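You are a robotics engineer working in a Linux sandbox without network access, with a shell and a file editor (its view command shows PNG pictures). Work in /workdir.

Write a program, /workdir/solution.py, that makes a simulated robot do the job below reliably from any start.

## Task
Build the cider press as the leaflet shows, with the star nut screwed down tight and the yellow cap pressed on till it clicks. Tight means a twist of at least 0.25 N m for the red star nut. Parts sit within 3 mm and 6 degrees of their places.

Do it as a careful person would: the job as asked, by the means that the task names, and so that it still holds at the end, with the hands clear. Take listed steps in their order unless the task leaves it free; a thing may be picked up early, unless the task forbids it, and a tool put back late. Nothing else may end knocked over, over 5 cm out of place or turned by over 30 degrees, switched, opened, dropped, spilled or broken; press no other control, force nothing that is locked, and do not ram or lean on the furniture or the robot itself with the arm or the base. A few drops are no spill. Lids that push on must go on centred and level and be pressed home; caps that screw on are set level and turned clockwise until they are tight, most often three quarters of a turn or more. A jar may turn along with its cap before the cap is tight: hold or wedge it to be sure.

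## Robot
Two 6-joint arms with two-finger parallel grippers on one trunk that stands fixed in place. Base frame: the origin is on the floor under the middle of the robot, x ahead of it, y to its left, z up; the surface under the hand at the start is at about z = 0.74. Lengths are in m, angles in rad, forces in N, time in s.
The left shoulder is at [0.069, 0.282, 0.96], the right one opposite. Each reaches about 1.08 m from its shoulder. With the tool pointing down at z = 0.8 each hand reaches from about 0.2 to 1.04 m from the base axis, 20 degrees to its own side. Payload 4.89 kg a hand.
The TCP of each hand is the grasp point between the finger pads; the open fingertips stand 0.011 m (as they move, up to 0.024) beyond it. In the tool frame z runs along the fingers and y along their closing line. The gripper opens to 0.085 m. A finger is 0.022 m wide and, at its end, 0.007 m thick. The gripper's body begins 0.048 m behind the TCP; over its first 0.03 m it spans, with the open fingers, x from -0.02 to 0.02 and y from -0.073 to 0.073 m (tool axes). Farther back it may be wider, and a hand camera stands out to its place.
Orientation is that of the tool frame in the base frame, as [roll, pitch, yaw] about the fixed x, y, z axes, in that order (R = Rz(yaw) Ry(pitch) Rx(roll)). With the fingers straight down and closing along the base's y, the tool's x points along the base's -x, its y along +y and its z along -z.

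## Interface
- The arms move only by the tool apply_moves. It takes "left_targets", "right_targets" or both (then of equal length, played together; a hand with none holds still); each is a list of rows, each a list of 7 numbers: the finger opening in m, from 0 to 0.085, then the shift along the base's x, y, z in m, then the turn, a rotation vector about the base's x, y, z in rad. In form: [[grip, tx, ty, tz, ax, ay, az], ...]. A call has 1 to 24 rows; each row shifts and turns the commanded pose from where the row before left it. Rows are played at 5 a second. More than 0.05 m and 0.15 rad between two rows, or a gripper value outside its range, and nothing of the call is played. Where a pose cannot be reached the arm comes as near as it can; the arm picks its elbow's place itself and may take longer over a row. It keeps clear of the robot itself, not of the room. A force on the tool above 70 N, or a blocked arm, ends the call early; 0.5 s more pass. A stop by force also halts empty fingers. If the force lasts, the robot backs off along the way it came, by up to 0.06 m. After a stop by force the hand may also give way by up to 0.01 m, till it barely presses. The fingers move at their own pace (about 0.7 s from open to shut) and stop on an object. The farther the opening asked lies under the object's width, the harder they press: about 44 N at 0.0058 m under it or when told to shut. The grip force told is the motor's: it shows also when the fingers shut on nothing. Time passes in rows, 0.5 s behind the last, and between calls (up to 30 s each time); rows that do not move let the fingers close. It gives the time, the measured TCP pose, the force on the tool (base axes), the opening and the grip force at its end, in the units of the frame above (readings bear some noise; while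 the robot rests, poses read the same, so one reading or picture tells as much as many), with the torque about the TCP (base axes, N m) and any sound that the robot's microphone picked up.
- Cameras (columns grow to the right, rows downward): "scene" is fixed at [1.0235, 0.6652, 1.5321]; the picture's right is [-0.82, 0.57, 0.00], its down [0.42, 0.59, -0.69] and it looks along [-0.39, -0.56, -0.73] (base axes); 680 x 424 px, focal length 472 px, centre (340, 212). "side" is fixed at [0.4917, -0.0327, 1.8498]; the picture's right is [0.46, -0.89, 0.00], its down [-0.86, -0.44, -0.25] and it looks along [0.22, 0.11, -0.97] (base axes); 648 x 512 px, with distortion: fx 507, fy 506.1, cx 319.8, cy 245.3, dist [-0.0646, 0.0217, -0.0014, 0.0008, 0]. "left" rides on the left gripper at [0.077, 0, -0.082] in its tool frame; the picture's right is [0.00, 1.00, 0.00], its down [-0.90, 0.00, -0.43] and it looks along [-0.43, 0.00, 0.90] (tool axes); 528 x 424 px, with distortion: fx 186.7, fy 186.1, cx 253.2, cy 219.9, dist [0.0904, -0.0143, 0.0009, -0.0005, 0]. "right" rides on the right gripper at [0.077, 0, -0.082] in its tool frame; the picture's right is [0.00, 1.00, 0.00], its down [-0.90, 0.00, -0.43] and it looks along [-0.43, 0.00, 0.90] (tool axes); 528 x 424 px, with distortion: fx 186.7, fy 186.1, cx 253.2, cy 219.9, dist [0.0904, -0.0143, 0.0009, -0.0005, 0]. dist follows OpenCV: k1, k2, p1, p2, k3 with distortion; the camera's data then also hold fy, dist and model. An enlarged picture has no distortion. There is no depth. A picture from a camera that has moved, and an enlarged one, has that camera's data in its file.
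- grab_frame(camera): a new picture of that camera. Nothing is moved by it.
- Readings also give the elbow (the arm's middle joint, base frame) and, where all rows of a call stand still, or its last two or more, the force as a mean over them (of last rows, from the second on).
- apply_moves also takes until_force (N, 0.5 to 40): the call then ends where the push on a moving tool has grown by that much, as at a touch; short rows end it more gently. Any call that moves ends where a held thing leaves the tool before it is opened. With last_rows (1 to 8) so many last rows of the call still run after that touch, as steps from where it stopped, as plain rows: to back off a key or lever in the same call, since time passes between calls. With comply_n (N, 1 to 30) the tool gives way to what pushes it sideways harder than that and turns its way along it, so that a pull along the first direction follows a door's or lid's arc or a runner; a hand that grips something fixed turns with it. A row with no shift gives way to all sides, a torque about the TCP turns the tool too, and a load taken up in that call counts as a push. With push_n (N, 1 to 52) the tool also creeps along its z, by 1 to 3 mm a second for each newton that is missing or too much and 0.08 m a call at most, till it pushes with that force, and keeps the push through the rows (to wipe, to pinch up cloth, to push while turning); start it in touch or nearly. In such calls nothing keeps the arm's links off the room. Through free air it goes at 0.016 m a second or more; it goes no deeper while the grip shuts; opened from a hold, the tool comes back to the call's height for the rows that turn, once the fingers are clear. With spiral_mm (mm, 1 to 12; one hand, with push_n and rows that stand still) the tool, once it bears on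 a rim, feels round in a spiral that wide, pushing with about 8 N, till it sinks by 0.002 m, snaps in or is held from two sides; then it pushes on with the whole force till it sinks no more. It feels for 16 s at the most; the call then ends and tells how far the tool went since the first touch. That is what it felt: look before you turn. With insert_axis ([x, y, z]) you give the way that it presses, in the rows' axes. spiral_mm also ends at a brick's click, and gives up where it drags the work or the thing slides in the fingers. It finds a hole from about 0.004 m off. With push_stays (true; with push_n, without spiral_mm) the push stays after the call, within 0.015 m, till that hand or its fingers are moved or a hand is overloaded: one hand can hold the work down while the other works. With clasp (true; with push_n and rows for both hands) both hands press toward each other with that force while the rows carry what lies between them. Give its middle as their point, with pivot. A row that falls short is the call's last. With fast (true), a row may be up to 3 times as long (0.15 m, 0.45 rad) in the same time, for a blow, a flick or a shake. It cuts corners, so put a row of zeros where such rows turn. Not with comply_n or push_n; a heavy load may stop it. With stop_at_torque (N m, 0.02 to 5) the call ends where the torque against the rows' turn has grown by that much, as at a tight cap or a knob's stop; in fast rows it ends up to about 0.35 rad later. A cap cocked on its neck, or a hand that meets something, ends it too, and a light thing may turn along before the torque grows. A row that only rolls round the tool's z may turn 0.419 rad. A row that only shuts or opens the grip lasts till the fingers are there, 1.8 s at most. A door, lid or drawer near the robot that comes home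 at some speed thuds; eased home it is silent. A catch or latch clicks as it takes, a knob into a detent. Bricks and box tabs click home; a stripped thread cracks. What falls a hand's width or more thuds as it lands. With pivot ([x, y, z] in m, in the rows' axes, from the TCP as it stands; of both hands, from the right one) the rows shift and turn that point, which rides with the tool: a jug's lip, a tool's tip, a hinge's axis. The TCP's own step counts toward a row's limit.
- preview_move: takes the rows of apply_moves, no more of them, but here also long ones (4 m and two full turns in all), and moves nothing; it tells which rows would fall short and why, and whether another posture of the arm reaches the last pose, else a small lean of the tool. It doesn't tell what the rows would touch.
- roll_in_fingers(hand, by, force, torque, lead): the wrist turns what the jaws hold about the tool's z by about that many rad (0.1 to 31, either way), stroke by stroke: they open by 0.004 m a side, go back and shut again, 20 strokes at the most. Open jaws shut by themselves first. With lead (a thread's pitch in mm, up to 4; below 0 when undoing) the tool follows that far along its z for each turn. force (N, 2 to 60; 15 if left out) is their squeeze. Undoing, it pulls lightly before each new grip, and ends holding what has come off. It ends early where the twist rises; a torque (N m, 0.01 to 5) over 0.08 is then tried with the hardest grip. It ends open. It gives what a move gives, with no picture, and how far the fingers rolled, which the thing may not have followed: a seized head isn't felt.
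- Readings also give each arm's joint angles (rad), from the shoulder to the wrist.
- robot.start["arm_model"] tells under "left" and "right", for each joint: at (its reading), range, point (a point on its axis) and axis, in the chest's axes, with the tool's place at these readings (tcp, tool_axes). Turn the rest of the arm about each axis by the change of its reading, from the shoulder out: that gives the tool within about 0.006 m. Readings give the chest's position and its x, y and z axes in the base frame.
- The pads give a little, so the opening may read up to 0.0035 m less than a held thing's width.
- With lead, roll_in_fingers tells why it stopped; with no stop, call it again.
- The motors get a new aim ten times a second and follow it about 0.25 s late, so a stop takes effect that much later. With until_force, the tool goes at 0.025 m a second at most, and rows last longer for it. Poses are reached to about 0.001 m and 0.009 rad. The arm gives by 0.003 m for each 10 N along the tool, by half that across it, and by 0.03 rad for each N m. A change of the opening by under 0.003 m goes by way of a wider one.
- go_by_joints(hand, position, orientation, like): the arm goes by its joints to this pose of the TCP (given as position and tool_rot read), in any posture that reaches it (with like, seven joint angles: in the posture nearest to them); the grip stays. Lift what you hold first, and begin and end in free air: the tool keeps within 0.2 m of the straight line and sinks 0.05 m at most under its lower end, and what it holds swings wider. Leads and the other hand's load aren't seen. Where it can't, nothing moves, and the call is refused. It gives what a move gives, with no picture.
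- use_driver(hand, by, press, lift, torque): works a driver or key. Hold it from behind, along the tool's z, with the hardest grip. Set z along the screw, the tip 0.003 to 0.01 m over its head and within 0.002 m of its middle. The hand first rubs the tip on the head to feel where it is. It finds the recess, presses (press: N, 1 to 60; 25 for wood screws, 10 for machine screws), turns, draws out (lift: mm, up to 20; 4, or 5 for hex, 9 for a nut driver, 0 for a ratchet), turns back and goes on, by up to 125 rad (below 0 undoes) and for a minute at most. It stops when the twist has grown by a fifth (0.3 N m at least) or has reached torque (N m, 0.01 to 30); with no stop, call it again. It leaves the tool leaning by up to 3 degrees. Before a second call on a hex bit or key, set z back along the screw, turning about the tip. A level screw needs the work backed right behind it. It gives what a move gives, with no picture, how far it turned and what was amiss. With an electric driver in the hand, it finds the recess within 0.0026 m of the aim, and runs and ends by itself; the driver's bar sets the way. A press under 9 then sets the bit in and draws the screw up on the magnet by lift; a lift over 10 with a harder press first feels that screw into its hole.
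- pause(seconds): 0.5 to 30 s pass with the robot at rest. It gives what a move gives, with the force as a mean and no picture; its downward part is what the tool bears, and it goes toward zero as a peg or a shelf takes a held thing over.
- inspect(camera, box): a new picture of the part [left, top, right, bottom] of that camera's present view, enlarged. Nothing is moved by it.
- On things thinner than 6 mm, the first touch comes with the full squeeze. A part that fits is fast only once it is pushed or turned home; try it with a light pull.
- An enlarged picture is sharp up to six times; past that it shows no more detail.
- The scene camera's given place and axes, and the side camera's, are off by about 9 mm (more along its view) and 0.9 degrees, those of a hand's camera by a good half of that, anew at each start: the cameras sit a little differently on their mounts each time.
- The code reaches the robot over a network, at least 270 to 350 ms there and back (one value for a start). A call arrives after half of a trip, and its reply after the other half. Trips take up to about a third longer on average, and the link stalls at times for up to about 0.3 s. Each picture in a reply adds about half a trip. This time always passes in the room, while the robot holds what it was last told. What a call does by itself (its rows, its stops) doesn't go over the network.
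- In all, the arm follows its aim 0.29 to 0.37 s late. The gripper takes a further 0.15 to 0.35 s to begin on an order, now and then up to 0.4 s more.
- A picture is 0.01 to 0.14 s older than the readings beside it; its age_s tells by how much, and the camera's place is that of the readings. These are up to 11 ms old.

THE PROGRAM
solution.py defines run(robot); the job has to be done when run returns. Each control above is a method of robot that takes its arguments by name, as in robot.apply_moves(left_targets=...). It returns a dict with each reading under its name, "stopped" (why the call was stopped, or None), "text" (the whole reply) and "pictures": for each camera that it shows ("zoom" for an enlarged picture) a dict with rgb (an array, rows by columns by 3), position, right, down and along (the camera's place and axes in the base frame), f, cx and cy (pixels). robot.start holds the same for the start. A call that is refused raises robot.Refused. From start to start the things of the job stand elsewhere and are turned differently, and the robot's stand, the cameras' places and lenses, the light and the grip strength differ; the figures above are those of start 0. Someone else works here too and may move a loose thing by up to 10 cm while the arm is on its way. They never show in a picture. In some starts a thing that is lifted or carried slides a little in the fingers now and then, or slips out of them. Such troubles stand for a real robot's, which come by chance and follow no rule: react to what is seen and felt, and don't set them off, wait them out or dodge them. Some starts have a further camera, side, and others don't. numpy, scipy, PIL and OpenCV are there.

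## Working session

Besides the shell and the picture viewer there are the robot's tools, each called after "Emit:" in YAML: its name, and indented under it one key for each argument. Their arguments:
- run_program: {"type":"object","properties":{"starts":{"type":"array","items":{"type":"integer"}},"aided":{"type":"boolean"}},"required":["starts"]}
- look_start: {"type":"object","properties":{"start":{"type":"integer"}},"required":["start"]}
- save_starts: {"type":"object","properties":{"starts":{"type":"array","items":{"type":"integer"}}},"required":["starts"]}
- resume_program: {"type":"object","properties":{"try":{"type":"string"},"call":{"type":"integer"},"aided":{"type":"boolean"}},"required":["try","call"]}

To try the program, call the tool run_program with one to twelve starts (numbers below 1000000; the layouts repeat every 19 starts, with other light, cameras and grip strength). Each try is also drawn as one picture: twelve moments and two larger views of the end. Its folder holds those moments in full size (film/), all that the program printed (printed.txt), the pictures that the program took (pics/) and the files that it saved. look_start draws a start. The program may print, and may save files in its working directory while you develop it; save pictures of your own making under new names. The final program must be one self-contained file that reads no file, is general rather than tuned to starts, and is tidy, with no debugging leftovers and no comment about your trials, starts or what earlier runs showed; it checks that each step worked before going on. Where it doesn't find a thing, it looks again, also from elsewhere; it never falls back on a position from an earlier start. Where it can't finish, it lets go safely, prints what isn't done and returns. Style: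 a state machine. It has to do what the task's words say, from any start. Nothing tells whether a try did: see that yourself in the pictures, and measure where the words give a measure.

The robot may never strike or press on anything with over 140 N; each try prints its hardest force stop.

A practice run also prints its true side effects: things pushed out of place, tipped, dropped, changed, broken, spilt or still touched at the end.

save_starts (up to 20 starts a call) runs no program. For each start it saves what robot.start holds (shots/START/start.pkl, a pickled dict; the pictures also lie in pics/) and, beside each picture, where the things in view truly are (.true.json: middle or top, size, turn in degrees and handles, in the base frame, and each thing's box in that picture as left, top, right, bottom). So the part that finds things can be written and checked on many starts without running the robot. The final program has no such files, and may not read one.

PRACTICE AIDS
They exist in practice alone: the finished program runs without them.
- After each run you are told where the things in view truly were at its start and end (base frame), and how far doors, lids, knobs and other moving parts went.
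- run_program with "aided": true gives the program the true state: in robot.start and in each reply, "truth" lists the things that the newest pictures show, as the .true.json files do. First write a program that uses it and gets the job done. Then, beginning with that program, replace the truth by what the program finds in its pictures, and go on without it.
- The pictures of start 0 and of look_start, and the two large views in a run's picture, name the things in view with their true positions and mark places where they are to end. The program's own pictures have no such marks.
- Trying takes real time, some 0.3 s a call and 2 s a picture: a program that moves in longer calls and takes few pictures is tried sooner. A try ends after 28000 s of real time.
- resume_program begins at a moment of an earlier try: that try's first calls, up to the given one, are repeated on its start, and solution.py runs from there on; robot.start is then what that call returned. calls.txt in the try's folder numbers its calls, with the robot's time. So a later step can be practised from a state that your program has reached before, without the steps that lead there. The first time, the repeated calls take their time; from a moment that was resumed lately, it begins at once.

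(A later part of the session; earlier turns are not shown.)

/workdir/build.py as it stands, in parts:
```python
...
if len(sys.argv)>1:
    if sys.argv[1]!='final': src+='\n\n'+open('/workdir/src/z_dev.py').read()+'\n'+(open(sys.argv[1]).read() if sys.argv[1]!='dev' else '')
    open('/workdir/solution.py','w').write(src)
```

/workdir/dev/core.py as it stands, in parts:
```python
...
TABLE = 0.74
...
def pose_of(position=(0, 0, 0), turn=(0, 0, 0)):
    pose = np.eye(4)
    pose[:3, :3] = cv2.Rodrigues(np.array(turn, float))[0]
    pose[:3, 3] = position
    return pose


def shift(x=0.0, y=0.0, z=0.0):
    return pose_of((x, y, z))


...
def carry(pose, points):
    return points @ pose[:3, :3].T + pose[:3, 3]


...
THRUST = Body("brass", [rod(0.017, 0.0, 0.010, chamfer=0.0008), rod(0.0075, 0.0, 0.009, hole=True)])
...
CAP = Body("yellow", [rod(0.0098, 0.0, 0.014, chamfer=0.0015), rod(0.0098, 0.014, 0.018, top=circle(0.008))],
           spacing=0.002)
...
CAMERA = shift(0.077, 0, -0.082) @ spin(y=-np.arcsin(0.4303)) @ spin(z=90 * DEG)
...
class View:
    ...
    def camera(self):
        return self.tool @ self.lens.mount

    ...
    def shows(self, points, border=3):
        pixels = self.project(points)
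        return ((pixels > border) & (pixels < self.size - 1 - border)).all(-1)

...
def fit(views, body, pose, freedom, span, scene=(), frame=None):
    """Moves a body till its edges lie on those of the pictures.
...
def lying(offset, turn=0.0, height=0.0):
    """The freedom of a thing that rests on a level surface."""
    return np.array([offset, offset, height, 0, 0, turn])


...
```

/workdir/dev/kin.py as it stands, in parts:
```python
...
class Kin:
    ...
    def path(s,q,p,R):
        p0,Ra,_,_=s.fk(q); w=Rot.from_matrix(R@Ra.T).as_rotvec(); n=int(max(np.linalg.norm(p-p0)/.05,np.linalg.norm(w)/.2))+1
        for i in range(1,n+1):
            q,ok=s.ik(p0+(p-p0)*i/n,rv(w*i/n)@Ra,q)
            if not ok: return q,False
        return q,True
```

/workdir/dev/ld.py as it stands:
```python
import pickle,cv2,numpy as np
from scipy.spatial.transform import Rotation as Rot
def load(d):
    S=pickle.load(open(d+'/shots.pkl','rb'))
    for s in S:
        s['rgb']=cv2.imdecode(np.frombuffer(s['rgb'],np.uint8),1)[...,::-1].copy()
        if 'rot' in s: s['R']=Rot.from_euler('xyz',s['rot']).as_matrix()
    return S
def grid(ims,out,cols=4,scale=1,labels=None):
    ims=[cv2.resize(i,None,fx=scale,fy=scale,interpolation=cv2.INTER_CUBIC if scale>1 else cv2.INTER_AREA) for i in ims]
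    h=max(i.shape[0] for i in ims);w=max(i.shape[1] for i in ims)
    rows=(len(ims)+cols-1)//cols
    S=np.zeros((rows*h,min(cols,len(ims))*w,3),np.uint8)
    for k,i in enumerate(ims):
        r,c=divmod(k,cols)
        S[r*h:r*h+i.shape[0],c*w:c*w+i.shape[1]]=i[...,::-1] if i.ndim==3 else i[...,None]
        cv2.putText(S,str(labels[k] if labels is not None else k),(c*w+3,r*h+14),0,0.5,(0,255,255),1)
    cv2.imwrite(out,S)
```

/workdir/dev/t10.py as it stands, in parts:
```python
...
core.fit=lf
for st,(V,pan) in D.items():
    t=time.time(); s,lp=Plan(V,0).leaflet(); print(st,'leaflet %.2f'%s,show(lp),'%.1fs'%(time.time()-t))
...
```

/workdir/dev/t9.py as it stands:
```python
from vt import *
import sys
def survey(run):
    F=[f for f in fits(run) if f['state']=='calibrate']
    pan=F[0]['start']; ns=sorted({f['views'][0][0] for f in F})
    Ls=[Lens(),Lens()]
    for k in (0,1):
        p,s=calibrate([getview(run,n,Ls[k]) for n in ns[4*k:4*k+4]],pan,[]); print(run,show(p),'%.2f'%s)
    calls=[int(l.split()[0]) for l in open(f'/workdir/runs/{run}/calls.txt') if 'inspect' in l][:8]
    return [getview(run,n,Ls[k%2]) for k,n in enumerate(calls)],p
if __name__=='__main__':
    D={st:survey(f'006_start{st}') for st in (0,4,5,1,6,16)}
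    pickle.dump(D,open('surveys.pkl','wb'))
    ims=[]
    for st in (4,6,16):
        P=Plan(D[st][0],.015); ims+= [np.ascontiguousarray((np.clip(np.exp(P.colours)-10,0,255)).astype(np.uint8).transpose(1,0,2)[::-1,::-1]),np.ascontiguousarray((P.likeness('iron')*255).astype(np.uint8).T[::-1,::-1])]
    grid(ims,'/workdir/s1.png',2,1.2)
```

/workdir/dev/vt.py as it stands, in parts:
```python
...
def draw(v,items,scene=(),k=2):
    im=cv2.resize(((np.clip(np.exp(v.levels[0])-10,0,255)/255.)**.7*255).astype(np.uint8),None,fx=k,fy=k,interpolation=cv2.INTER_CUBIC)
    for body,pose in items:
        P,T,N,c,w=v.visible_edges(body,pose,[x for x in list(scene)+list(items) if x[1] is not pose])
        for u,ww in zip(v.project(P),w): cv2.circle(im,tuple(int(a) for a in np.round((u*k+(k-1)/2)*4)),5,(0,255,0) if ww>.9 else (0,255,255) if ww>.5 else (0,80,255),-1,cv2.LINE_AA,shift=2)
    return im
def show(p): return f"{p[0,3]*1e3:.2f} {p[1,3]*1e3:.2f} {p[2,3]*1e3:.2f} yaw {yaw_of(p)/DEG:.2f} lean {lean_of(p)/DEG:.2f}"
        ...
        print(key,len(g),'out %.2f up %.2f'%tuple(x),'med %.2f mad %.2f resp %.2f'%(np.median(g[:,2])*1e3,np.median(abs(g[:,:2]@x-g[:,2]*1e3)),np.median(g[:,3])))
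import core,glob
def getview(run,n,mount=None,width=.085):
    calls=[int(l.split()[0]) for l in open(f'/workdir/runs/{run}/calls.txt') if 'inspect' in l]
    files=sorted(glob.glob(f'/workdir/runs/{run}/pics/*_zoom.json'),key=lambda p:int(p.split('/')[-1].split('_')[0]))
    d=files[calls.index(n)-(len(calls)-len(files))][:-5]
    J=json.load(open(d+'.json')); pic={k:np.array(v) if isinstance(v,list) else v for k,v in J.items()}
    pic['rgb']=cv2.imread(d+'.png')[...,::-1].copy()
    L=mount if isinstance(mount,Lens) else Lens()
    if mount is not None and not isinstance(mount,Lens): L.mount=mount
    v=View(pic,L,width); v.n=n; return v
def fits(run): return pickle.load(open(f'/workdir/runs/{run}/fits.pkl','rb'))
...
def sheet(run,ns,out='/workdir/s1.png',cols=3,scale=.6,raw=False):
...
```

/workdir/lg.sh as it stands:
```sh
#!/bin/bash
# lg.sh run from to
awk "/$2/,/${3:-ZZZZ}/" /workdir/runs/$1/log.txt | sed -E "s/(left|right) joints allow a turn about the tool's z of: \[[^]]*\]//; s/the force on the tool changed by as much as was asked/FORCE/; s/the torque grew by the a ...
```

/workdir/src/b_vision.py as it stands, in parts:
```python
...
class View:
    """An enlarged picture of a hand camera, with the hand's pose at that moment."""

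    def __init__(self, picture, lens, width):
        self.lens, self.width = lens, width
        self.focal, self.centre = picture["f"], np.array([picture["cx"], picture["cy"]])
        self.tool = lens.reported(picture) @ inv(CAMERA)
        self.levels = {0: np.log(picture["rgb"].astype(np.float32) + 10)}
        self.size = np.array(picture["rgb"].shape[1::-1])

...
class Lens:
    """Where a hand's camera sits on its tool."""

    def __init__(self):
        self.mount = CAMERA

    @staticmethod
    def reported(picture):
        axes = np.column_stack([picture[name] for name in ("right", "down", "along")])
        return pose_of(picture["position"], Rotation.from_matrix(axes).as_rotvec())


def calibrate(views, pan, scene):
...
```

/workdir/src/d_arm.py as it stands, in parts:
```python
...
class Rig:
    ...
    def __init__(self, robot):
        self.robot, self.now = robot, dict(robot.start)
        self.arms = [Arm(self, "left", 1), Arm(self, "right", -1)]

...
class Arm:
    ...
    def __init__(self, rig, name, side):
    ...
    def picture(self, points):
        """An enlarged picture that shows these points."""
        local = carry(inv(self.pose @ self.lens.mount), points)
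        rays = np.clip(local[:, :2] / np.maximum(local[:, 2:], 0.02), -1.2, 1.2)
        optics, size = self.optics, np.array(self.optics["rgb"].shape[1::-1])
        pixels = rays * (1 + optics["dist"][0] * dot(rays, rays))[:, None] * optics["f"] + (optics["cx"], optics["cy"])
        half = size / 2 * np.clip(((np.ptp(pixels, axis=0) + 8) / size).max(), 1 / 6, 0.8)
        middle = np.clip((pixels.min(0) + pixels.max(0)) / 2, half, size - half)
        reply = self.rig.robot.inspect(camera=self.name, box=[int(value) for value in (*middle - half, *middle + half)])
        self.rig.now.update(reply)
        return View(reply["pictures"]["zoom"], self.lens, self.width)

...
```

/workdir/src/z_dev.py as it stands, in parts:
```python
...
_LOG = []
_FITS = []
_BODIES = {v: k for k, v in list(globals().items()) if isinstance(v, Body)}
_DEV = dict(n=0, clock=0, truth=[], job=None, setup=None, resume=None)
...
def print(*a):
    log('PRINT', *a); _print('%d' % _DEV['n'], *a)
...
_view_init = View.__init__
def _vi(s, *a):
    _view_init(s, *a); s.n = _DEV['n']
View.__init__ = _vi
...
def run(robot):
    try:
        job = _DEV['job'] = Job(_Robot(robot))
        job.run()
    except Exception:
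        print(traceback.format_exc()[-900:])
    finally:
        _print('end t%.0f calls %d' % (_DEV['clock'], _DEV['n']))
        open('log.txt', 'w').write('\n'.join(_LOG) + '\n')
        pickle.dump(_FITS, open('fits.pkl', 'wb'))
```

```bash
cd /workdir; python3 - <<'E'
import re
p='src/b_vision.py'; s=open(p).read()
s=s.replace('''    def __init__(self, picture, lens, width):
        self.lens, self.width = lens, width
        self.focal, self.centre = picture["f"], np.array([picture["cx"], picture["cy"]])
        self.tool = lens.reported(picture) @ inv(CAMERA)
''','''    def __init__(self, picture, lens, tool, width):
        self.lens, self.tool, self.width = lens, tool, width
        self.focal, self.centre = picture["f"], np.array([picture["cx"], picture["cy"]])
''')
s=s.replace('''
    @staticmethod
    def reported(picture):
        axes = np.column_stack([picture[name] for name in ("right", "down", "along")])
        return pose_of(picture["position"], Rotation.from_matrix(axes).as_rotvec())
''','')
open(p,'w').write(s)
p='src/d_arm.py'; s=open(p).read()
s=s.replace('View(reply["pictures"]["zoom"], self.lens, self.width)','View(reply["pictures"]["zoom"], self.lens, self.pose, self.width)')
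open(p,'w').write(s)
p='src/z_dev.py'; s=open(p).read()
s=s.replace("_view_init(s, *a); s.n = _DEV['n']","_view_init(s, *a); s.n = _DEV['n']; _VIEWS[s.n] = (s.lens, s.tool, s.width)")
s=s.replace("_FITS = []","_FITS = []\n_VIEWS = {}")
s=s.replace("        pickle.dump(_FITS, open('fits.pkl', 'wb'))","        pickle.dump(_FITS, open('fits.pkl', 'wb'))\n        pickle.dump({n: (l.mount, t, w) for n, (l, t, w) in _VIEWS.items()}, open('views.pkl', 'wb'))")
open(p,'w').write(s)
p='dev/vt.py'; s=open(p).read()
s=s.replace('''    v=View(pic,L,width); v.n=n; return v''','''    vp=f'/workdir/runs/{run}/views.pkl'
    if os.path.exists(vp):
        m,tool,width=pickle.load(open(vp,'rb'))[n]
        if mount is None: L.mount=m
    else: tool=pose_of(pic['position'],Rotation.from_matrix(np.column_stack([pic[k] for k in('right','down','along')])).as_rotvec())@inv(CAMERA)
    v=View(pic,L,tool,width); v.n=n; return v''').replace("import core,glob","import core,glob,os")
open(p,'w').write(s)
E
python3 build.py; cd dev; cat > t14.py <<'E'
from vt import *
from t9 import survey
D=pickle.load(open('surveys.pkl','rb'))
for st in (20,32,38,54): D[st]=survey(f'008_start{st}')
pickle.dump(D,open('surveys.pkl','wb'))
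E
python3 t14.py; sed -i 's/for st,(V,pan) in D.items():/for st,(V,pan) in D.items():\n    if sys.argv[1:] and str(st) not in sys.argv: continue/' t10.py; python3 t10.py 20 54 | cut -c1-200
```

```text
008_start20 718.28 19.22 741.78 yaw -68.04 lean 0.12 0.75
008_start20 719.24 19.30 741.00 yaw -67.88 lean 0.05 0.70
008_start32 775.46 1.65 742.04 yaw -87.61 lean 0.16 0.70
008_start32 776.80 1.82 740.78 yaw -87.29 lean 0.14 0.70
008_start38 748.37 98.42 741.27 yaw -86.08 lean 0.03 0.83
008_start38 747.06 97.70 740.95 yaw -85.90 lean 0.08 0.85
008_start54 771.17 -37.68 740.89 yaw -92.53 lean 0.05 0.80
008_start54 771.90 -38.50 740.61 yaw -92.32 lean 0.03 0.79
20 leaflet 0.85 932.00 -244.00 740.00 yaw -0.86 lean 0.00 4.1s
   PAN 0.85 1.34:s0.85(718 19 y-68) 1.04:s0.85(718 19 y-68) 0.86:s0.78(718 19 y-7) 0.85:s0.85(718 19 y-68) 0.84:s0.77(718 19 y-76)
   RACK 0.66 1.26:s0.66(754 293 y71) 1.00:s0.48 0.92:s0.30 0.91:s0.54(762 316 y71) 0.78:s0.50
   FOOT 0.91 1.20:s0.23(711 -258 y22) 1.08:s0.91(547 247 y13) 0.84:s0.23 0.73:s0.19 0.71:s0.24
   HOOP 0.83 1.05:s0.83(711 -258 y68) 0.85:s0.83(711 -258 y68) 0.72:s0.83(711 -258 y68) 0.67:s0.73(712 -258 y56) 0.59:s0.83(711 -258 y68)
   PLATE 0.90 1.54:s0.90(585 -454 y-0) 0.86:s0.90(585 -454 y-0) 0.74:s0.90(585 -454 y-0) 0.72:s0.90(585 -454 y-0) 0.69:s0.12
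   BLOCK 0.87 1.61:s0.86(515 31 y109) 0.98:s0.86(515 31 y109) 0.88:s0.87(516 31 y109) 0.78:s0.34 0.72:s0.26
   NUT 0.85 1.21:s0.85(535 -190 y67) 0.44:s0.21 0.44:s0.17 0.42:s0.24 0.38:s0.24
   THRUST 0.85 1.48:s0.85(532 -92 y-0) 0.65:s0.13 0.47:s0.16 0.47:s0.21 0.44:s0.05
   STRAINER 0.81 0.95:s0.81(535 -293 y-0) 0.73:s0.46 0.68:s0.45 0.63:s0.37 0.61:s0.41
   CAP 0.26 1.13:s0.26(906 103 y0) 0.73:s0.09 0.64:s0.05 0.62:s0.05 0.60:s0.14
54 leaflet 0.88 950.00 -337.00 740.00 yaw -11.17 lean 0.00 5.1s
   PAN 0.82 1.44:s0.82(772 -39 y-92) 1.08:s0.82(772 -39 y-92) 0.97:s0.82(772 -39 y-92) 0.93:s0.82(772 -39 y-92) 0.93:s0.73(772 -39 y-144)
   RACK 0.65 1.01:s0.65(886 201 y53) 0.77:s0.66(885 201 y53) 0.76:s0.11 0.74:s0.46 0.73:s0.20
   FOOT 0.86 1.10:s0.19(747 -256 y2) 1.08:s0.86(612 326 y27) 0.78:s0.46 0.77:s0.20 0.72:s0.86(612 326 y27)
   HOOP 0.66 0.91:s0.66(741 -266 y111) 0.74:s0.66(741 -266 y111) 0.74:s0.64(741 -266 y121) 0.61:s0.66(741 -266 y111) 0.59:s0.66(741 -266 y111)
   PLATE 0.88 1.52:s0.88(755 -494 y-0) 0.82:s0.88(755 -494 y-0) 0.77:s0.88(755 -494 y-0) 0.72:s0.88(755 -494 y-0) 0.69:s0.88(755 -494 y-0)
   BLOCK 0.86 1.67:s0.86(550 -266 y120) 0.99:s0.86(550 -266 y120) 0.98:s0.36 0.79:s0.20 0.78:s0.25
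   NUT 0.75 1.15:s0.75(580 -420 y81) 0.54:s0.14 0.44:s0.13 0.43:s0.18 0.42:s0.19
   THRUST 0.84 1.41:s0.84(544 14 y-0) 0.80:s0.23 0.68:s0.76(1012 262 y0) 0.68:s0.80(1032 266 y0) 0.59:s0.12
   STRAINER 0.93 1.18:s0.93(583 -46 y0) 0.73:s0.46 0.65:s0.30 0.64:s0.40 0.59:s0.47
   CAP 0.85 1.59:s0.85(711 160 y0) 0.80:s0.08 0.79:s0.00 0.72:s0.00 0.72:s0.18
```

```bash
cd /workdir/dev; cat > t14.py <<'E'
from vt import *
D=pickle.load(open('surveys.pkl','rb')); ims=[]
for st,body,xy in ((20,CAP,(.906,.103)),(54,THRUST,(1.032,.266))):
    pose=shift(*xy,TABLE)
    V=sorted(D[st][0],key=lambda view: -view.shows(carry(pose, body.hull)).mean()+norm(view.camera[:2, 3] - pose[:2, 3]))
    for v in V[:2]:
        f=fit([v],body,pose,lying(.004,0,.002),.008); print(st,v.n,f.score,f.seen,show(f.pose))
        ims.append(draw(v,[(body,f.pose)]))
grid(ims,'/workdir/s1.png',2,.7)
E
python3 t14.py
```

```text
20 6 0.2512317826069974 70 905.51 103.15 739.66 yaw 0.00 lean 0.00
20 7 0.22801528295819765 69 907.53 92.91 738.85 yaw 0.00 lean 0.00
54 6 0.29616640823075147 85 1033.29 266.98 740.09 yaw 0.00 lean 0.00
54 9 0.014519948204401457 86 1031.38 266.36 739.83 yaw 0.00 lean 0.00
```

View /workdir/s1.png

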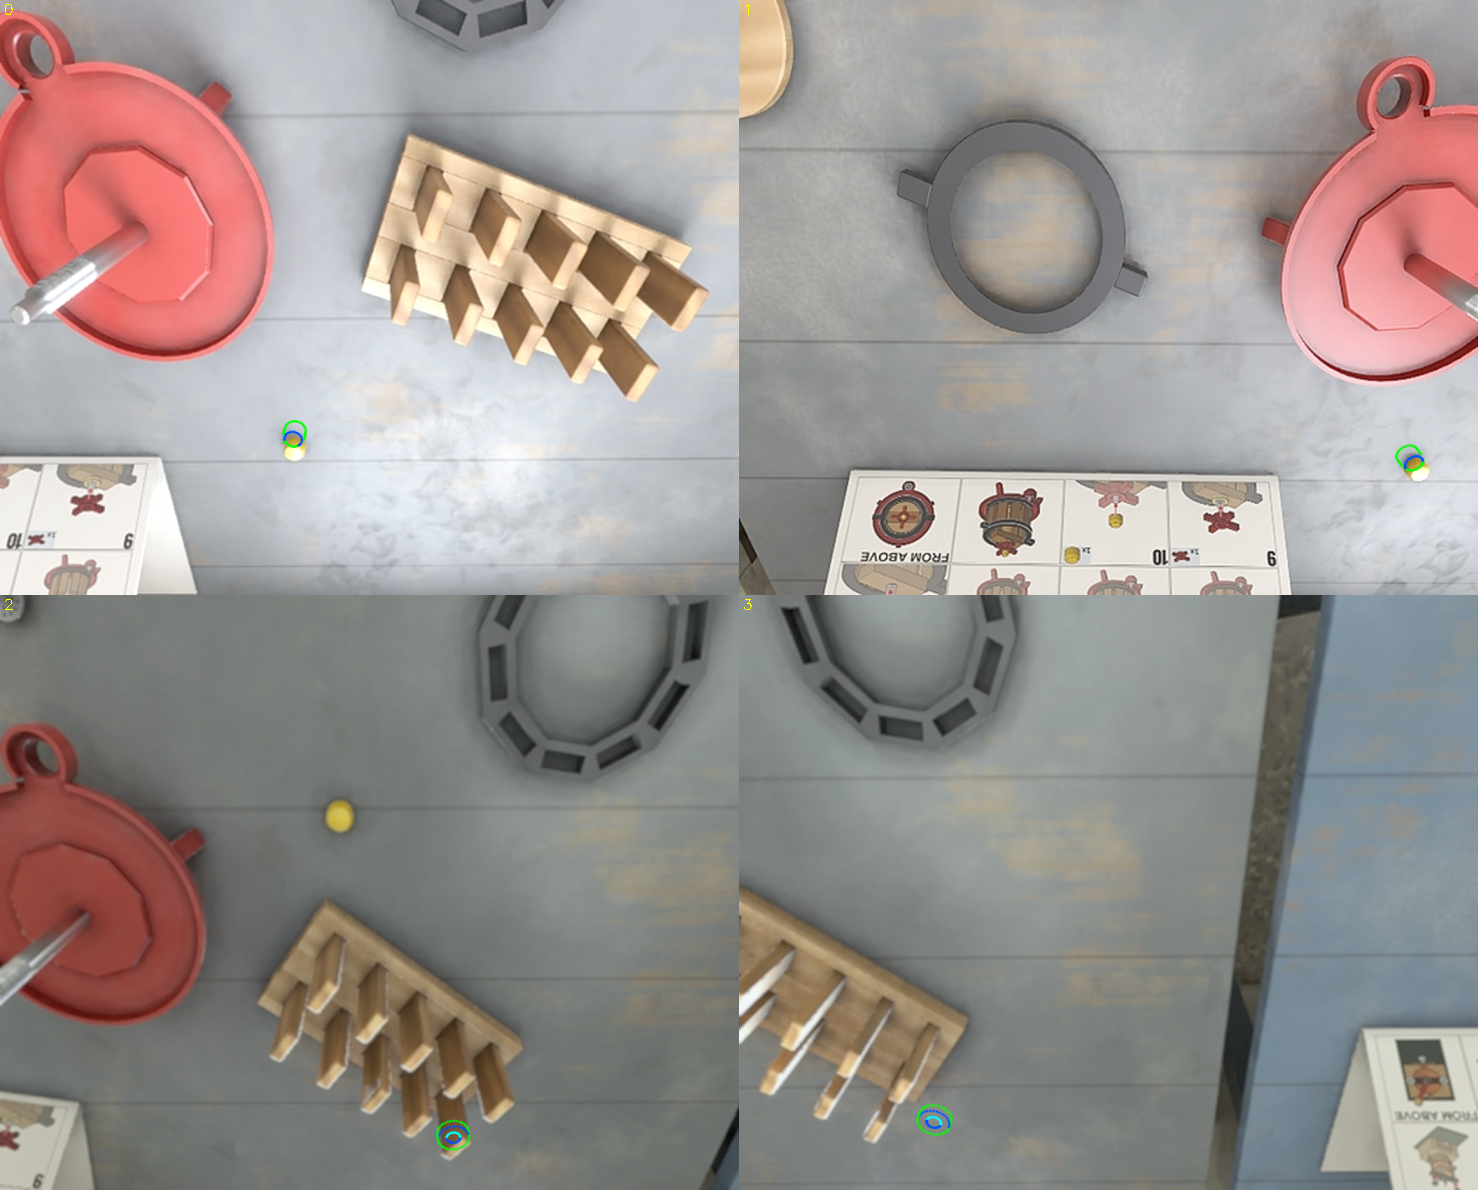

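```bash
cd /workdir; for s in 54 32; do ./lg.sh 008_start$s '== pick top hoop' '== pick pressing' | cut -c1-190 | head -24; done; ./lg.sh 008_start54 '== place star' '== pick yellow' | cut -c1-200 | (head -22; echo ...; tail -22)
```

```text
== pick top hoop #244 t555 cpu80
 plan right tilt 0 w18 early 0
 #245 t561 l n17 g21 sum(9.8 389.4 264.7 | -9.2 22.0 -10.5) -> [ 715.5 365.4 1205. ] w21.0 gf0 F[ 0.2 -0.4 0. ] T[ 0.02 -0.03 0.01] 
 #246 t565 l n16 g21 sum(-316.7 311.7 -46.8 | -21.2 -0.4 -24.7) -> [ 398.8 678.2 1158.5] w21.0 gf0 F[ 0.4 0.2 -0.2] T[-0.02 0.04 -0.03] 
 #247 t570 r n23 g32 sum(309.9 495.5 -347.2 | -0.2 0.2 -40.7) -> [ 709.1 -182. 815.7] w32.2 gf0 F[0. 0. 0.] T[-0.02 0.01 0.04] 
 #248 fit HOOP s0.69 n153 [742.0 -267.3 740.4 y111.1 l0.0] d(1.2 -1.0 0.4 | 0 0 0.3) truth-fit [ 0. 2.3 -0.4] yaw -69.0 tilt 0
 #249 t572 r n1 g32 sum(0.9 -2.2 -20.4 | 0 0.2 0.2) -> [ 710.8 -183.7 795.2] w32.2 gf0 F[-0.1 0.6 0.7] T[-0.01 0. -0.02] 
 #250 t574 r n1 g32 sum(0 0 -27.0 | 0 0 0) {'until_force': 8} -> [ 710.8 -184. 767.1] w32.2 gf0 F[-0.5 0.5 0.8] T[0. 0.02 0. ] 
 #251 t576 r n1 g0 sum(0 0 0 | 0 0 0) -> [ 710.9 -183.9 767.3] w17.8 gf22 F[ 1.2 -0.6 0.4] T[ 0.1 0.05 -0.01] 
 #252 t578 r n4 g0 sum(0 0 30.0 | 0 0 0) -> [ 710.3 -184.9 796.4] w17.8 gf23 F[ 0. 0.2 -0.8] T[ 0.1 0.04 -0.01] 
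== place top hoop #252 t578 cpu81
 #253 t583 r n17 g0 sum(28.4 25.3 231.3 | 0.4 -0.3 71.1) -> [ 737.4 -160.4 1027.3] w17.8 gf23 F[-0.2 0.3 -1.8] T[0.01 0.15 0. ] 
 #254 t587 r n16 g0 sum(29.5 32.4 -31.6 | 0.2 -0.2 86.2) -> [ 766.7 -125.4 994.8] w17.8 gf23 F[-0.8 0. -2. ] T[-0.11 0. -0.02] 
 #255 fit HOOP s0.40 n74 [769.9 -37.5 967.8 y-92.0 l0.3] d(0.3 -0.1 0.2 | 0.1 0 0.1) truth-fit [ 0.1 -0.5 0.2] yaw 88.0 tilt 0
 #255 fit HOOP s0.47 n74 [769.7 -39.3 961.9 y-92.0 l5.4] d(0.7 -0.1 -2.8 | 0 5.7 0.1) truth-fit [0.2 0.6 6.1] yaw 88.0 tilt 0
 #255 fit PAN+11 s0.60 n990 [772.2 -38.1 741.2 y-91.5 l0.2] d(1.8 -0.6 -0.2 | 0 0 0.3) truth-fit [-0.9 1.1 -1.3] yaw -92.0 tilt 0
 #256 t590 r n5 g0 sum(3.7 -2.2 -71.8 | -0.1 0 0.4) -> [ 770.7 -129.2 923.7] w17.8 gf23 F[ 0. -0.6 -1.4] T[-0.12 0. 0. ] 
 #257 fit HOOP s0.48 n62 [772.1 -40.3 896.7 y-91.3 l0.4] d(-0.6 0.1 -0.3 | -0.1 0.1 -0.1) truth-fit [ 0.8 -1.7 0.3] yaw 89.0 tilt 1
 #257 fit HOOP s0.51 n43 [772.3 -43.3 890.3 y-91.4 l5.8] d(0.9 0 -3.0 | 0 6.1 0) truth-fit [0.7 0.4 6.7] yaw 89.0 tilt 1
 #257 fit PAN+11 s0.55 n697 [771.9 -38.1 740.8 y-91.6 l0.2] d(-0.3 0 -0.5 | 0 0 -0.1) truth-fit [-0.6 1. -0.8] yaw -92.0 tilt 0
 #258 t593 r n2 g0 sum(-0.7 1.1 -8.4 | -0.2 -0.3 -0.3) -> [ 770.2 -128.5 916.2] w17.8 gf22 F[ 0.6 -0.3 -1.6] T[-0.15 -0.02 -0.01] 
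 #259 t596 r n13 g0 sum(-0.2 0.3 -61.5 | 0 0 0) {'until_force': 6} -> [ 770.7 -128.2 899.1] w17.8 gf22 F[0.4 0.7 0.7] T[-0.05 -0.01 -0.03] row 12 : FORCE 
 height 0.3 off (0.3 0 0.3 | 0.3 0 0.3)
== release top hoop #259 t596 cpu84
== pick top hoop #235 t524 cpu75
 plan right tilt 0 w18 early 0
 #236 t531 l n24 g21 sum(-318.4 656.8 215.6 | 25.0 25.5 130.6) -> [ 399.6 679.3 1159.1] w20.6 gf0 F[ 0.5 -0.3 0.2] T[-0.02 0.02 -0.01] 
 #237 t537 r n23 g32 sum(312.8 487.2 -347.9 | 0.1 0 5.9) -> [ 712.7 -191.8 813.1] w32.2 gf0 F[0.6 0.4 0.1] T[-0.01 -0.02 -0.01] 
 #238 fit HOOP s0.75 n143 [797.7 -226.7 740.1 y157.4 l0.0] d(2.2 -0.2 0.1 | 0 0 0) truth-fit [-1.7 0.7 -0.1] yaw -22.0 tilt 0
 #239 t539 r n1 g32 sum(2.8 -0.7 -18.0 | 0.1 -0.2 0.1) -> [ 716.1 -192.5 795.8] w32.2 gf0 F[-0.2 0.4 -0.3] T[ 0.02 -0.02 0.03] 
 #240 t541 r n1 g32 sum(0 0 -27.0 | 0 0 0) {'until_force': 8} -> [ 715.7 -192.5 768.1] w32.2 gf0 F[ 0.3 -0.2 -0.1] T[-0.03 -0.01 0. ] 
 #241 t543 r n1 g0 sum(0 0 0 | 0 0 0) -> [ 715.6 -192.5 768.2] w18.1 gf36 F[0.2 0.8 0.8] T[-0.16 0.09 -0.07] 
 #242 t545 r n4 g0 sum(0 0 30.0 | 0 0 0) -> [ 716.1 -193.2 798.4] w18.1 gf36 F[-1. 0.3 -1. ] T[ 0.08 0.14 -0.02] 
== place top hoop #242 t545 cpu75
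 #243 t549 r n14 g0 sum(31.5 41.2 233.6 | -0.2 -0.1 46.6) -> [ 747.7 -151.6 1032. ] w18.1 gf36 F[ 0.7 -1.5 -0.9] T[-0.04 0.14 0. ] 
 #244 t553 r n14 g0 sum(32.7 64.9 -33.1 | -0.1 -0.1 68.4) -> [779.7 -86.4 998.5] w18.1 gf36 F[ 0.9 0.6 -1.3] T[-0.13 -0.02 -0.04] 
 #245 fit HOOP s0.44 n77 [776.6 2.2 970.3 y-87.7 l0.2] d(-0.2 0 0.1 | -0.2 0 0.1) truth-fit [ 0.3 -1.2 -0.3] yaw 92.0 tilt 0
 #245 fit HOOP s0.45 n77 [776.9 0.9 965.7 y-87.8 l4.1] d(0 0 -1.9 | -0.1 4.2 0.2) truth-fit [ 0.1 -0.5 4.3] yaw 92.0 tilt 0
 #245 fit PAN+12 s0.70 n928 [776.8 1.7 742.5 y-87.2 l0.1] d(0.8 -0.4 -0.5 | 0 0 0.1) truth-fit [-0.3 1. -2.5] yaw -87.0 tilt 0
 #246 t557 r n5 g0 sum(1.7 -1.0 -73.1 | -0.2 0.3 0.6) -> [781.6 -87.7 925.4] w18.1 gf36 F[-0.2 -0.5 -1.6] T[-0.14 -0.03 -0.02] 
 #247 fit HOOP s0.54 n60 [777.5 1.5 897.3 y-87.1 l0.3] d(-0.5 0 -0.1 | 0 0.2 0) truth-fit [ 0.4 -1.5 0.7] yaw 93.0 tilt 0
 #247 fit HOOP s0.44 n43 [777.6 -6.2 889.9 y-87.0 l10.4] d(3.7 0.1 -8.8 | -0.2 10.7 -0.1) truth-fit [0.4 4.8 8.3] yaw 93.0 tilt 0
 #247 fit PAN+12 s0.65 n673 [776.9 2.0 741.6 y-87.1 l0.1] d(0.1 0.3 -0.9 | 0 0 0.1) truth-fit [-0.4 0.7 -1.7] yaw -87.0 tilt 0
 #248 t560 r n2 g0 sum(0.1 0 -8.0 | 0.1 -0.1 0.1) -> [782.2 -88.2 917.7] w18.1 gf36 F[ 1.3 -0.2 -1.4] T[-0.13 0. 0.02] 
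 #249 t563 r n12 g0 sum(-0.4 0.4 -60.8 | 0 0 0) {'until_force': 6} -> [781.5 -87.8 900.1] w18.1 gf36 F[-0.3 0. 0.8] T[-0.07 0.08 0.01] row 12 : FORCE 
 height -1.3 off (-0.8 -0.2 -1.3 | 0 -0.1 0.4)
== release top hoop #249 t563 cpu78
 #250 t564 r n1 g32 sum(0 0 0 | 0 0 0) -> [781.5 -87.8 900.1] w32.4 gf0 F[ 0. -1.2 0.2] T[ 0.02 -0.03 0.02] 
== place star nut #311 t723 cpu95
 #312 t729 r n24 g0 sum(192.2 381.2 197.8 | 0 0.2 6.9) -> [773.1 -39. 990.5] w75.8 gf22 F[-0.3 0.1 -1. ] T[-0.02 -0.03 -0.02] 
 #313 fit NUT s0.63 n238 [772.6 -39.8 967.5 y-1.9 l0.2] d(0.1 0.1 -0.3 | -0.1 0 -0.2) 
 #313 fit NUT s0.67 n237 [770.9 -39.7 969.2 y-1.9 l1.4] d(1.4 0.1 -2.0 | -0.2 1.2 -0.2) 
 #313 fit PAN+15 s0.44 n910 [772.1 -38.8 740.8 y-91.9 l0.3] d(0.1 -0.2 0.1 | 0 0 -0.1) truth-fit [-0.9 1.7 -0.9] yaw -92.0 tilt 0
 #314 t732 r n2 g0 sum(0.3 -0.7 -8.1 | 0 0.1 0) -> [774.1 -39.4 982.4] w75.8 gf23 F[-0.4 0. -2.6] T[ 0. -0.03 -0.01] 
 #315 t735 r n14 g0 sum(-0.5 -0.2 -72.5 | 0 0 0) {'until_force': 6} -> [773.5 -37.7 955.1] w75.8 gf23 F[-1.1 3.4 -3.2] T[ 0.15 0.04 -0.08] row 11 : FORCE 
 height 9.7 off (0.2 1.9 9.7 | -0.1 -0.1 0)
== screw star nut #315 t735 cpu96
 #316 t738 r n8 g0 sum(0 0 0 | 0 0 -128.2) {'push_n': 5, 'stop_at_torque': 0.2} -> [771.3 -39. 954.1] w75.8 gf23 F[-12.1 -0.5 4.2] T[ 0. -0.02 0.07] 
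 #317 t740 r n1 g85 sum(0 0 0 | 0 0 0) -> [771.2 -39. 954.2] w85.3 gf0 F[ 0. -0.6 -0.5] T[-0.01 0.01 0. ] 
 #318 t741 r n1 g85 sum(0 0 22.0 | 0 0 0) -> [772.8 -39.7 974.4] w85.3 gf0 F[-0.3 0.1 -0.6] T[-0.01 -0.06 0. ] 
 #319 t744 r n13 g85 sum(0 0 0 | 0 0 270.0) -> [773.6 -40.1 974.2] w85.3 gf0 F[ 0.6 -0.9 0.3] T[ 0. -0.03 -0.03] 
 #320 fit NUT s0.66 n269 [771.4 -38.3 931.6 y139.3 l0.4] d(-0.3 0.4 -0.1 | 0 0 -0.9) 
 #321 t747 r n3 g85 sum(-2.5 2.1 -20.1 | 0.5 -0.2 -0.8) -> [772.3 -38.2 953.9] w85.3 gf0 F[-0.1 -0.4 0.6] T[ 0.01 -0.04 0. ] 
 #322 t749 r n1 g0 sum(0 0 0 | 0 0 0) -> [772.3 -38.1 954.1] w76.2 gf23 F[-0.5 -0.8 0.2] T[-0.01 -0.03 -0.05] 
 #323 t753 r n16 g0 sum(0 0 0 | 0 0 -269.7) {'push_n': 5, 'stop_at_torque': 0.2} -> [772.5 -37.6 952.8] w76.2 gf23 F[-0.8 -0.6 7. ] T[0. 0.12 0.07] 
 #324 t755 r n1 g85 sum(0 0 0 | 0 0 0) -> [772.5 -37.6 952.7] w85.2 gf0 F[ 0.2 -0.2 -0.4] T[-0.01 0.02 0. ] 
 #325 t756 r n1 g85 sum(0 0 22.0 | 0 0 0) -> [772. -38.4 971.8] w85.2 gf0 F[ 0.5 0.4 -1.9] T[0.03 0.02 0. ] 
 #326 t760 r n13 g85 sum(0 0 0 | 0 0 270.0) -> [772.1 -38.2 972.2] w85.2 gf0 F[0.3 1.3 0.3] T[ 0.01 0. -0.01] 
 #327 fit NUT s0.66 n268 [771.3 -38.1 930.2 y139.3 l0.4] d(-1.5 -0.9 0 | 0 0 -0.1) 
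 #328 t762 r n3 g85 sum(-1.0 0.3 -19.5 | 0.2 0.4 -0.2) -> [771.2 -38. 952.9] w85.2 gf0 F[ 0.4 -0.4 -0.5] T[-0.03 0. 0.02] 
...
 #359 t830 r n1 g85 sum(0 0 0 | 0 0 0) -> [771.6 -38.3 946.8] w85.1 gf0 F[ 0.2 -0.6 0. ] T[-0.01 -0.01 0.01] 
 #360 t832 r n1 g85 sum(0 0 22.0 | 0 0 0) -> [769.9 -39.5 966.7] w85.1 gf0 F[ 0.6 0.6 -0.9] T[ 0.02 -0.01 -0.01] 
 #361 t835 r n13 g85 sum(0 0 0 | 0 0 270.0) -> [770.7 -38.8 966.3] w85.1 gf0 F[-0.1 -0.2 -0.7] T[0. 0.01 0.02] 
 #362 fit NUT s0.64 n259 [771.0 -38.1 923.6 y139.7 l0.3] d(-0.9 0 -0.6 | 0 0 0.1) 
 #363 t837 r n3 g85 sum(0.2 1.1 -20.1 | -0.7 -0.1 0.1) -> [770.5 -38.6 945.6] w85.1 gf0 F[-0.2 0. 0.2] T[ 0.02 0. -0.01] 
 #364 t839 r n1 g0 sum(0 0 0 | 0 0 0) -> [771.4 -37.4 946.8] w76.2 gf22 F[3.8 1.7 3.4] T[-0.39 0.48 -0.02] 
 #365 t843 r n16 g0 sum(0 0 0 | 0 0 -269.6) {'push_n': 5, 'stop_at_torque': 0.2} -> [771.7 -38.4 945. ] w76.2 gf23 F[5.5 1.4 3.1] T[-0.26 -0.35 0.01] 
 #366 t845 r n1 g85 sum(0 0 0 | 0 0 0) -> [771.7 -38.4 944.8] w85.1 gf0 F[-0.3 -0.3 0. ] T[ 0. -0.02 0.01] 
 #367 t846 r n1 g85 sum(0 0 22.0 | 0 0 0) -> [769.5 -39. 964.2] w85.1 gf0 F[ 0.3 -0.5 0.6] T[0.01 0.06 0.02] 
 #368 t850 r n13 g85 sum(0 0 0 | 0 0 270.0) -> [770.5 -38.4 964.3] w85.1 gf0 F[-0.8 -0.3 0.7] T[-0.02 -0.04 0.02] 
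 #369 fit NUT s0.66 n259 [771.4 -38.3 922.5 y140.1 l0.3] d(-0.8 -0.1 0.2 | 0 0 0) 
 #370 t852 r n3 g85 sum(0.5 0.5 -19.3 | 0.3 -0.5 0.1) -> [772. -38.4 944.2] w85.1 gf0 F[0. 1.4 0.3] T[ 0.04 -0.04 0.04] 
 #371 t854 r n1 g0 sum(0 0 0 | 0 0 0) -> [772.2 -38.1 944.6] w76.0 gf22 F[ 5. -0.8 0.3] T[ 0.23 -0.4 0.08] 
 #372 t858 r n16 g0 sum(0 0 0 | 0 0 -270.1) {'push_n': 5, 'stop_at_torque': 0.2} -> [771.6 -37.3 943.5] w76.0 gf23 F[0.6 2.1 0. ] T[-0.04 -0.11 -0.53] row 12 : TORQUE 
== tighten star nut #372 t858 cpu98
== release star nut #372 t858 cpu98
 #373 t859 r n1 g85 sum(0 0 0 | 0 0 0) -> [771.6 -37.3 943.5] w85.1 gf0 F[ 0.2 -0.3 -0.5] T[ 0.03 0. -0.02] 
 #374 t861 r n5 g85 sum(0 0 50.0 | 0 0 0) -> [772.2 -38.6 994.2] w85.1 gf0 F[-0.2 -0.4 -0.1] T[-0.02 -0.02 0.01] 
== check star nut #374 t861 cpu98
 #375 fit NUT s0.66 n259 [772.8 -38.9 921.9 y-27.0 l0.4] d(0 0.5 -0.9 | 0.2 -0.5 -1.0) 
== next_step star nut #375 t861 cpu98
== pick yellow cap #375 t861 cpu98
```

```bash
cd /workdir; for f in $(grep -l 'TORQUE\|torque grew' runs/*/log.txt); do echo $f; grep -A5 'TORQUE\|torque grew' $f | grep -v '^==' | sed -E "s/ +/ /g; s/(left|right) joints allow a turn about the tool's z of: \[[^]]*\]//" | cut -c1-200 | head -5; done 2>/dev/null | head -60; cd dev; cat > t14.py <<'E'
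from vt import *
sheet('008_start54',[248,255,257,262],cols=2,scale=.7)
E
python3 t14.py
```

```text
runs/006_start1/log.txt
 #148 t356 apply r n16 g0 sum(0.0 0.0 0.0 | 0.0 0.0 -269.7) {'push_n': 5, 'stop_at_torque': 0.2} -> [720.4 19.9 948. ] w75.8 gf21 F[ 0. -0.7 0.3] T[-0.01 -0.02 -0.32]  stopped in row 9 (right hand): t
 #149 t358 apply r n20 g0 sum(0.0 0.0 0.0 | 0.0 0.0 -17.2) {'stop_at_torque': 0.15} -> [720.4 19.9 948. ] w75.8 gf21 F[-0.1 -0.3 -0.3] T[-0.02 -0.01 -0.28]  stopped in row 3 (right hand): the torque g
 #150 t359 apply r n20 g0 sum(0.0 0.0 0.0 | 0.0 0.0 -17.2) {'stop_at_torque': 0.15} -> [720.4 19.9 948. ] w75.8 gf21 F[-0.5 -0.2 -0.7] T[-0.01 -0.01 -0.23]  stopped in row 3 (right hand): the torque g
 #151 t361 apply r n20 g0 sum(0.0 0.0 0.0 | 0.0 0.0 -17.2) {'stop_at_torque': 0.15} -> [720.4 19.9 948. ] w75.8 gf21 F[ 0.6 -0.3 0.3] T[-0.01 0. -0.23]  stopped in row 3 (right hand): the torque grew 
 #152 t362 apply r n20 g0 sum(0.0 0.0 0.0 | 0.0 0.0 -17.2) {'stop_at_torque': 0.15} -> [720.4 19.9 948. ] w75.8 gf21 F[0.2 0.6 1. ] T[ 0.02 -0.03 -0.21]  stopped in row 3 (right hand): the torque grew
runs/006_start5/log.txt
 #143 t341 apply r n16 g0 sum(0.0 0.0 0.0 | 0.0 0.0 -269.8) {'push_n': 5, 'stop_at_torque': 0.2} -> [552.6 -30.4 946.4] w76.5 gf38 F[-3. 0.7 -0.6] T[ 0.13 0.04 -0.16]  stopped in row 10 (right hand): 
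 #144 t343 apply r n20 g0 sum(0.0 0.0 0.0 | 0.0 0.0 -17.2) {'stop_at_torque': 0.15} -> [552.6 -30.4 946.4] w76.5 gf38 F[-0.4 0. 0. ] T[ 0.02 -0.06 -0.22]  stopped in row 3 (right hand): the torque gre
 #145 t344 apply r n20 g0 sum(0.0 0.0 0.0 | 0.0 0.0 -17.2) {'stop_at_torque': 0.15} -> [552.6 -30.4 946.4] w76.5 gf38 F[-0.1 0.3 0.1] T[ 0.01 0.02 -0.16]  stopped in row 3 (right hand): the torque gre
 #146 t345 apply r n20 g0 sum(0.0 0.0 0.0 | 0.0 0.0 -17.2) {'stop_at_torque': 0.15} -> [552.6 -30.4 946.4] w76.5 gf37 F[-0.2 0.2 0.5] T[ 0. -0.03 -0.14]  stopped in row 3 (right hand): the torque grew
 #147 t347 apply r n20 g0 sum(0.0 0.0 0.0 | 0.0 0.0 -17.2) {'stop_at_torque': 0.15} -> [552.6 -30.4 946.4] w76.5 gf38 F[-0.6 0.1 -0.3] T[ 0.01 -0.01 -0.17]  stopped in row 3 (right hand): the torque g
runs/008_start20/log.txt
 #366 t845 apply r n16 g0 sum(0.0 0.0 0.0 | 0.0 0.0 -269.6) {'push_n': 5, 'stop_at_torque': 0.2} -> [718.9 19.7 943.9] w76.0 gf20 F[-4.4 0.2 0.3] T[ 0.15 -0.05 -0.47] row 11 : TORQUE 
 #367 t846 apply r n1 g85 sum(0.0 0.0 0.0 | 0.0 0.0 0.0) -> [719.5 19.3 945.4] w85.1 gf0 F[-0.5 -0.1 -0.3] T[0. 0.01 0.02] 
 #368 t848 apply r n5 g85 sum(0.0 0.0 50.0 | -0.0 0.0 0.0) -> [719.6 19.1 995.1] w85.1 gf0 F[ 0.6 -0.2 0.7] T[0.02 0.04 0.04] 
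runs/008_start32/log.txt
 #405 t939 apply r n16 g0 sum(0.0 0.0 0.0 | 0.0 0.0 -269.7) {'push_n': 5, 'stop_at_torque': 0.2} -> [777. 1.7 944.3] w75.9 gf35 F[-1.3 -1. 0. ] T[ 0.66 -0.63 -0.57] row 13 : TORQUE 
 #406 t941 apply r n1 g85 sum(0.0 0.0 0.0 | 0.0 0.0 0.0) -> [777. 1.7 944.2] w85.3 gf0 F[1. 0.4 0.2] T[0.02 0.02 0.01] 
 #407 t943 apply r n5 g85 sum(0.0 0.0 50.0 | -0.0 -0.0 -0.0) -> [777.4 1.8 994. ] w85.3 gf0 F[-1.3 0.2 -0.5] T[-0.02 0.02 -0.01] 
runs/008_start54/log.txt
 #372 t858 apply r n16 g0 sum(0.0 0.0 0.0 | 0.0 0.0 -270.1) {'push_n': 5, 'stop_at_torque': 0.2} -> [771.6 -37.3 943.5] w76.0 gf23 F[0.6 2.1 0. ] T[-0.04 -0.11 -0.53] row 12 : TORQUE 
 #373 t859 apply r n1 g85 sum(0.0 0.0 0.0 | 0.0 0.0 0.0) -> [771.6 -37.3 943.5] w85.1 gf0 F[ 0.2 -0.3 -0.5] T[ 0.03 0. -0.02] 
 #374 t861 apply r n5 g85 sum(0.0 0.0 50.0 | 0.0 0.0 0.0) -> [772.2 -38.6 994.2] w85.1 gf0 F[-0.2 -0.4 -0.1] T[-0.02 -0.02 0.01] 
```

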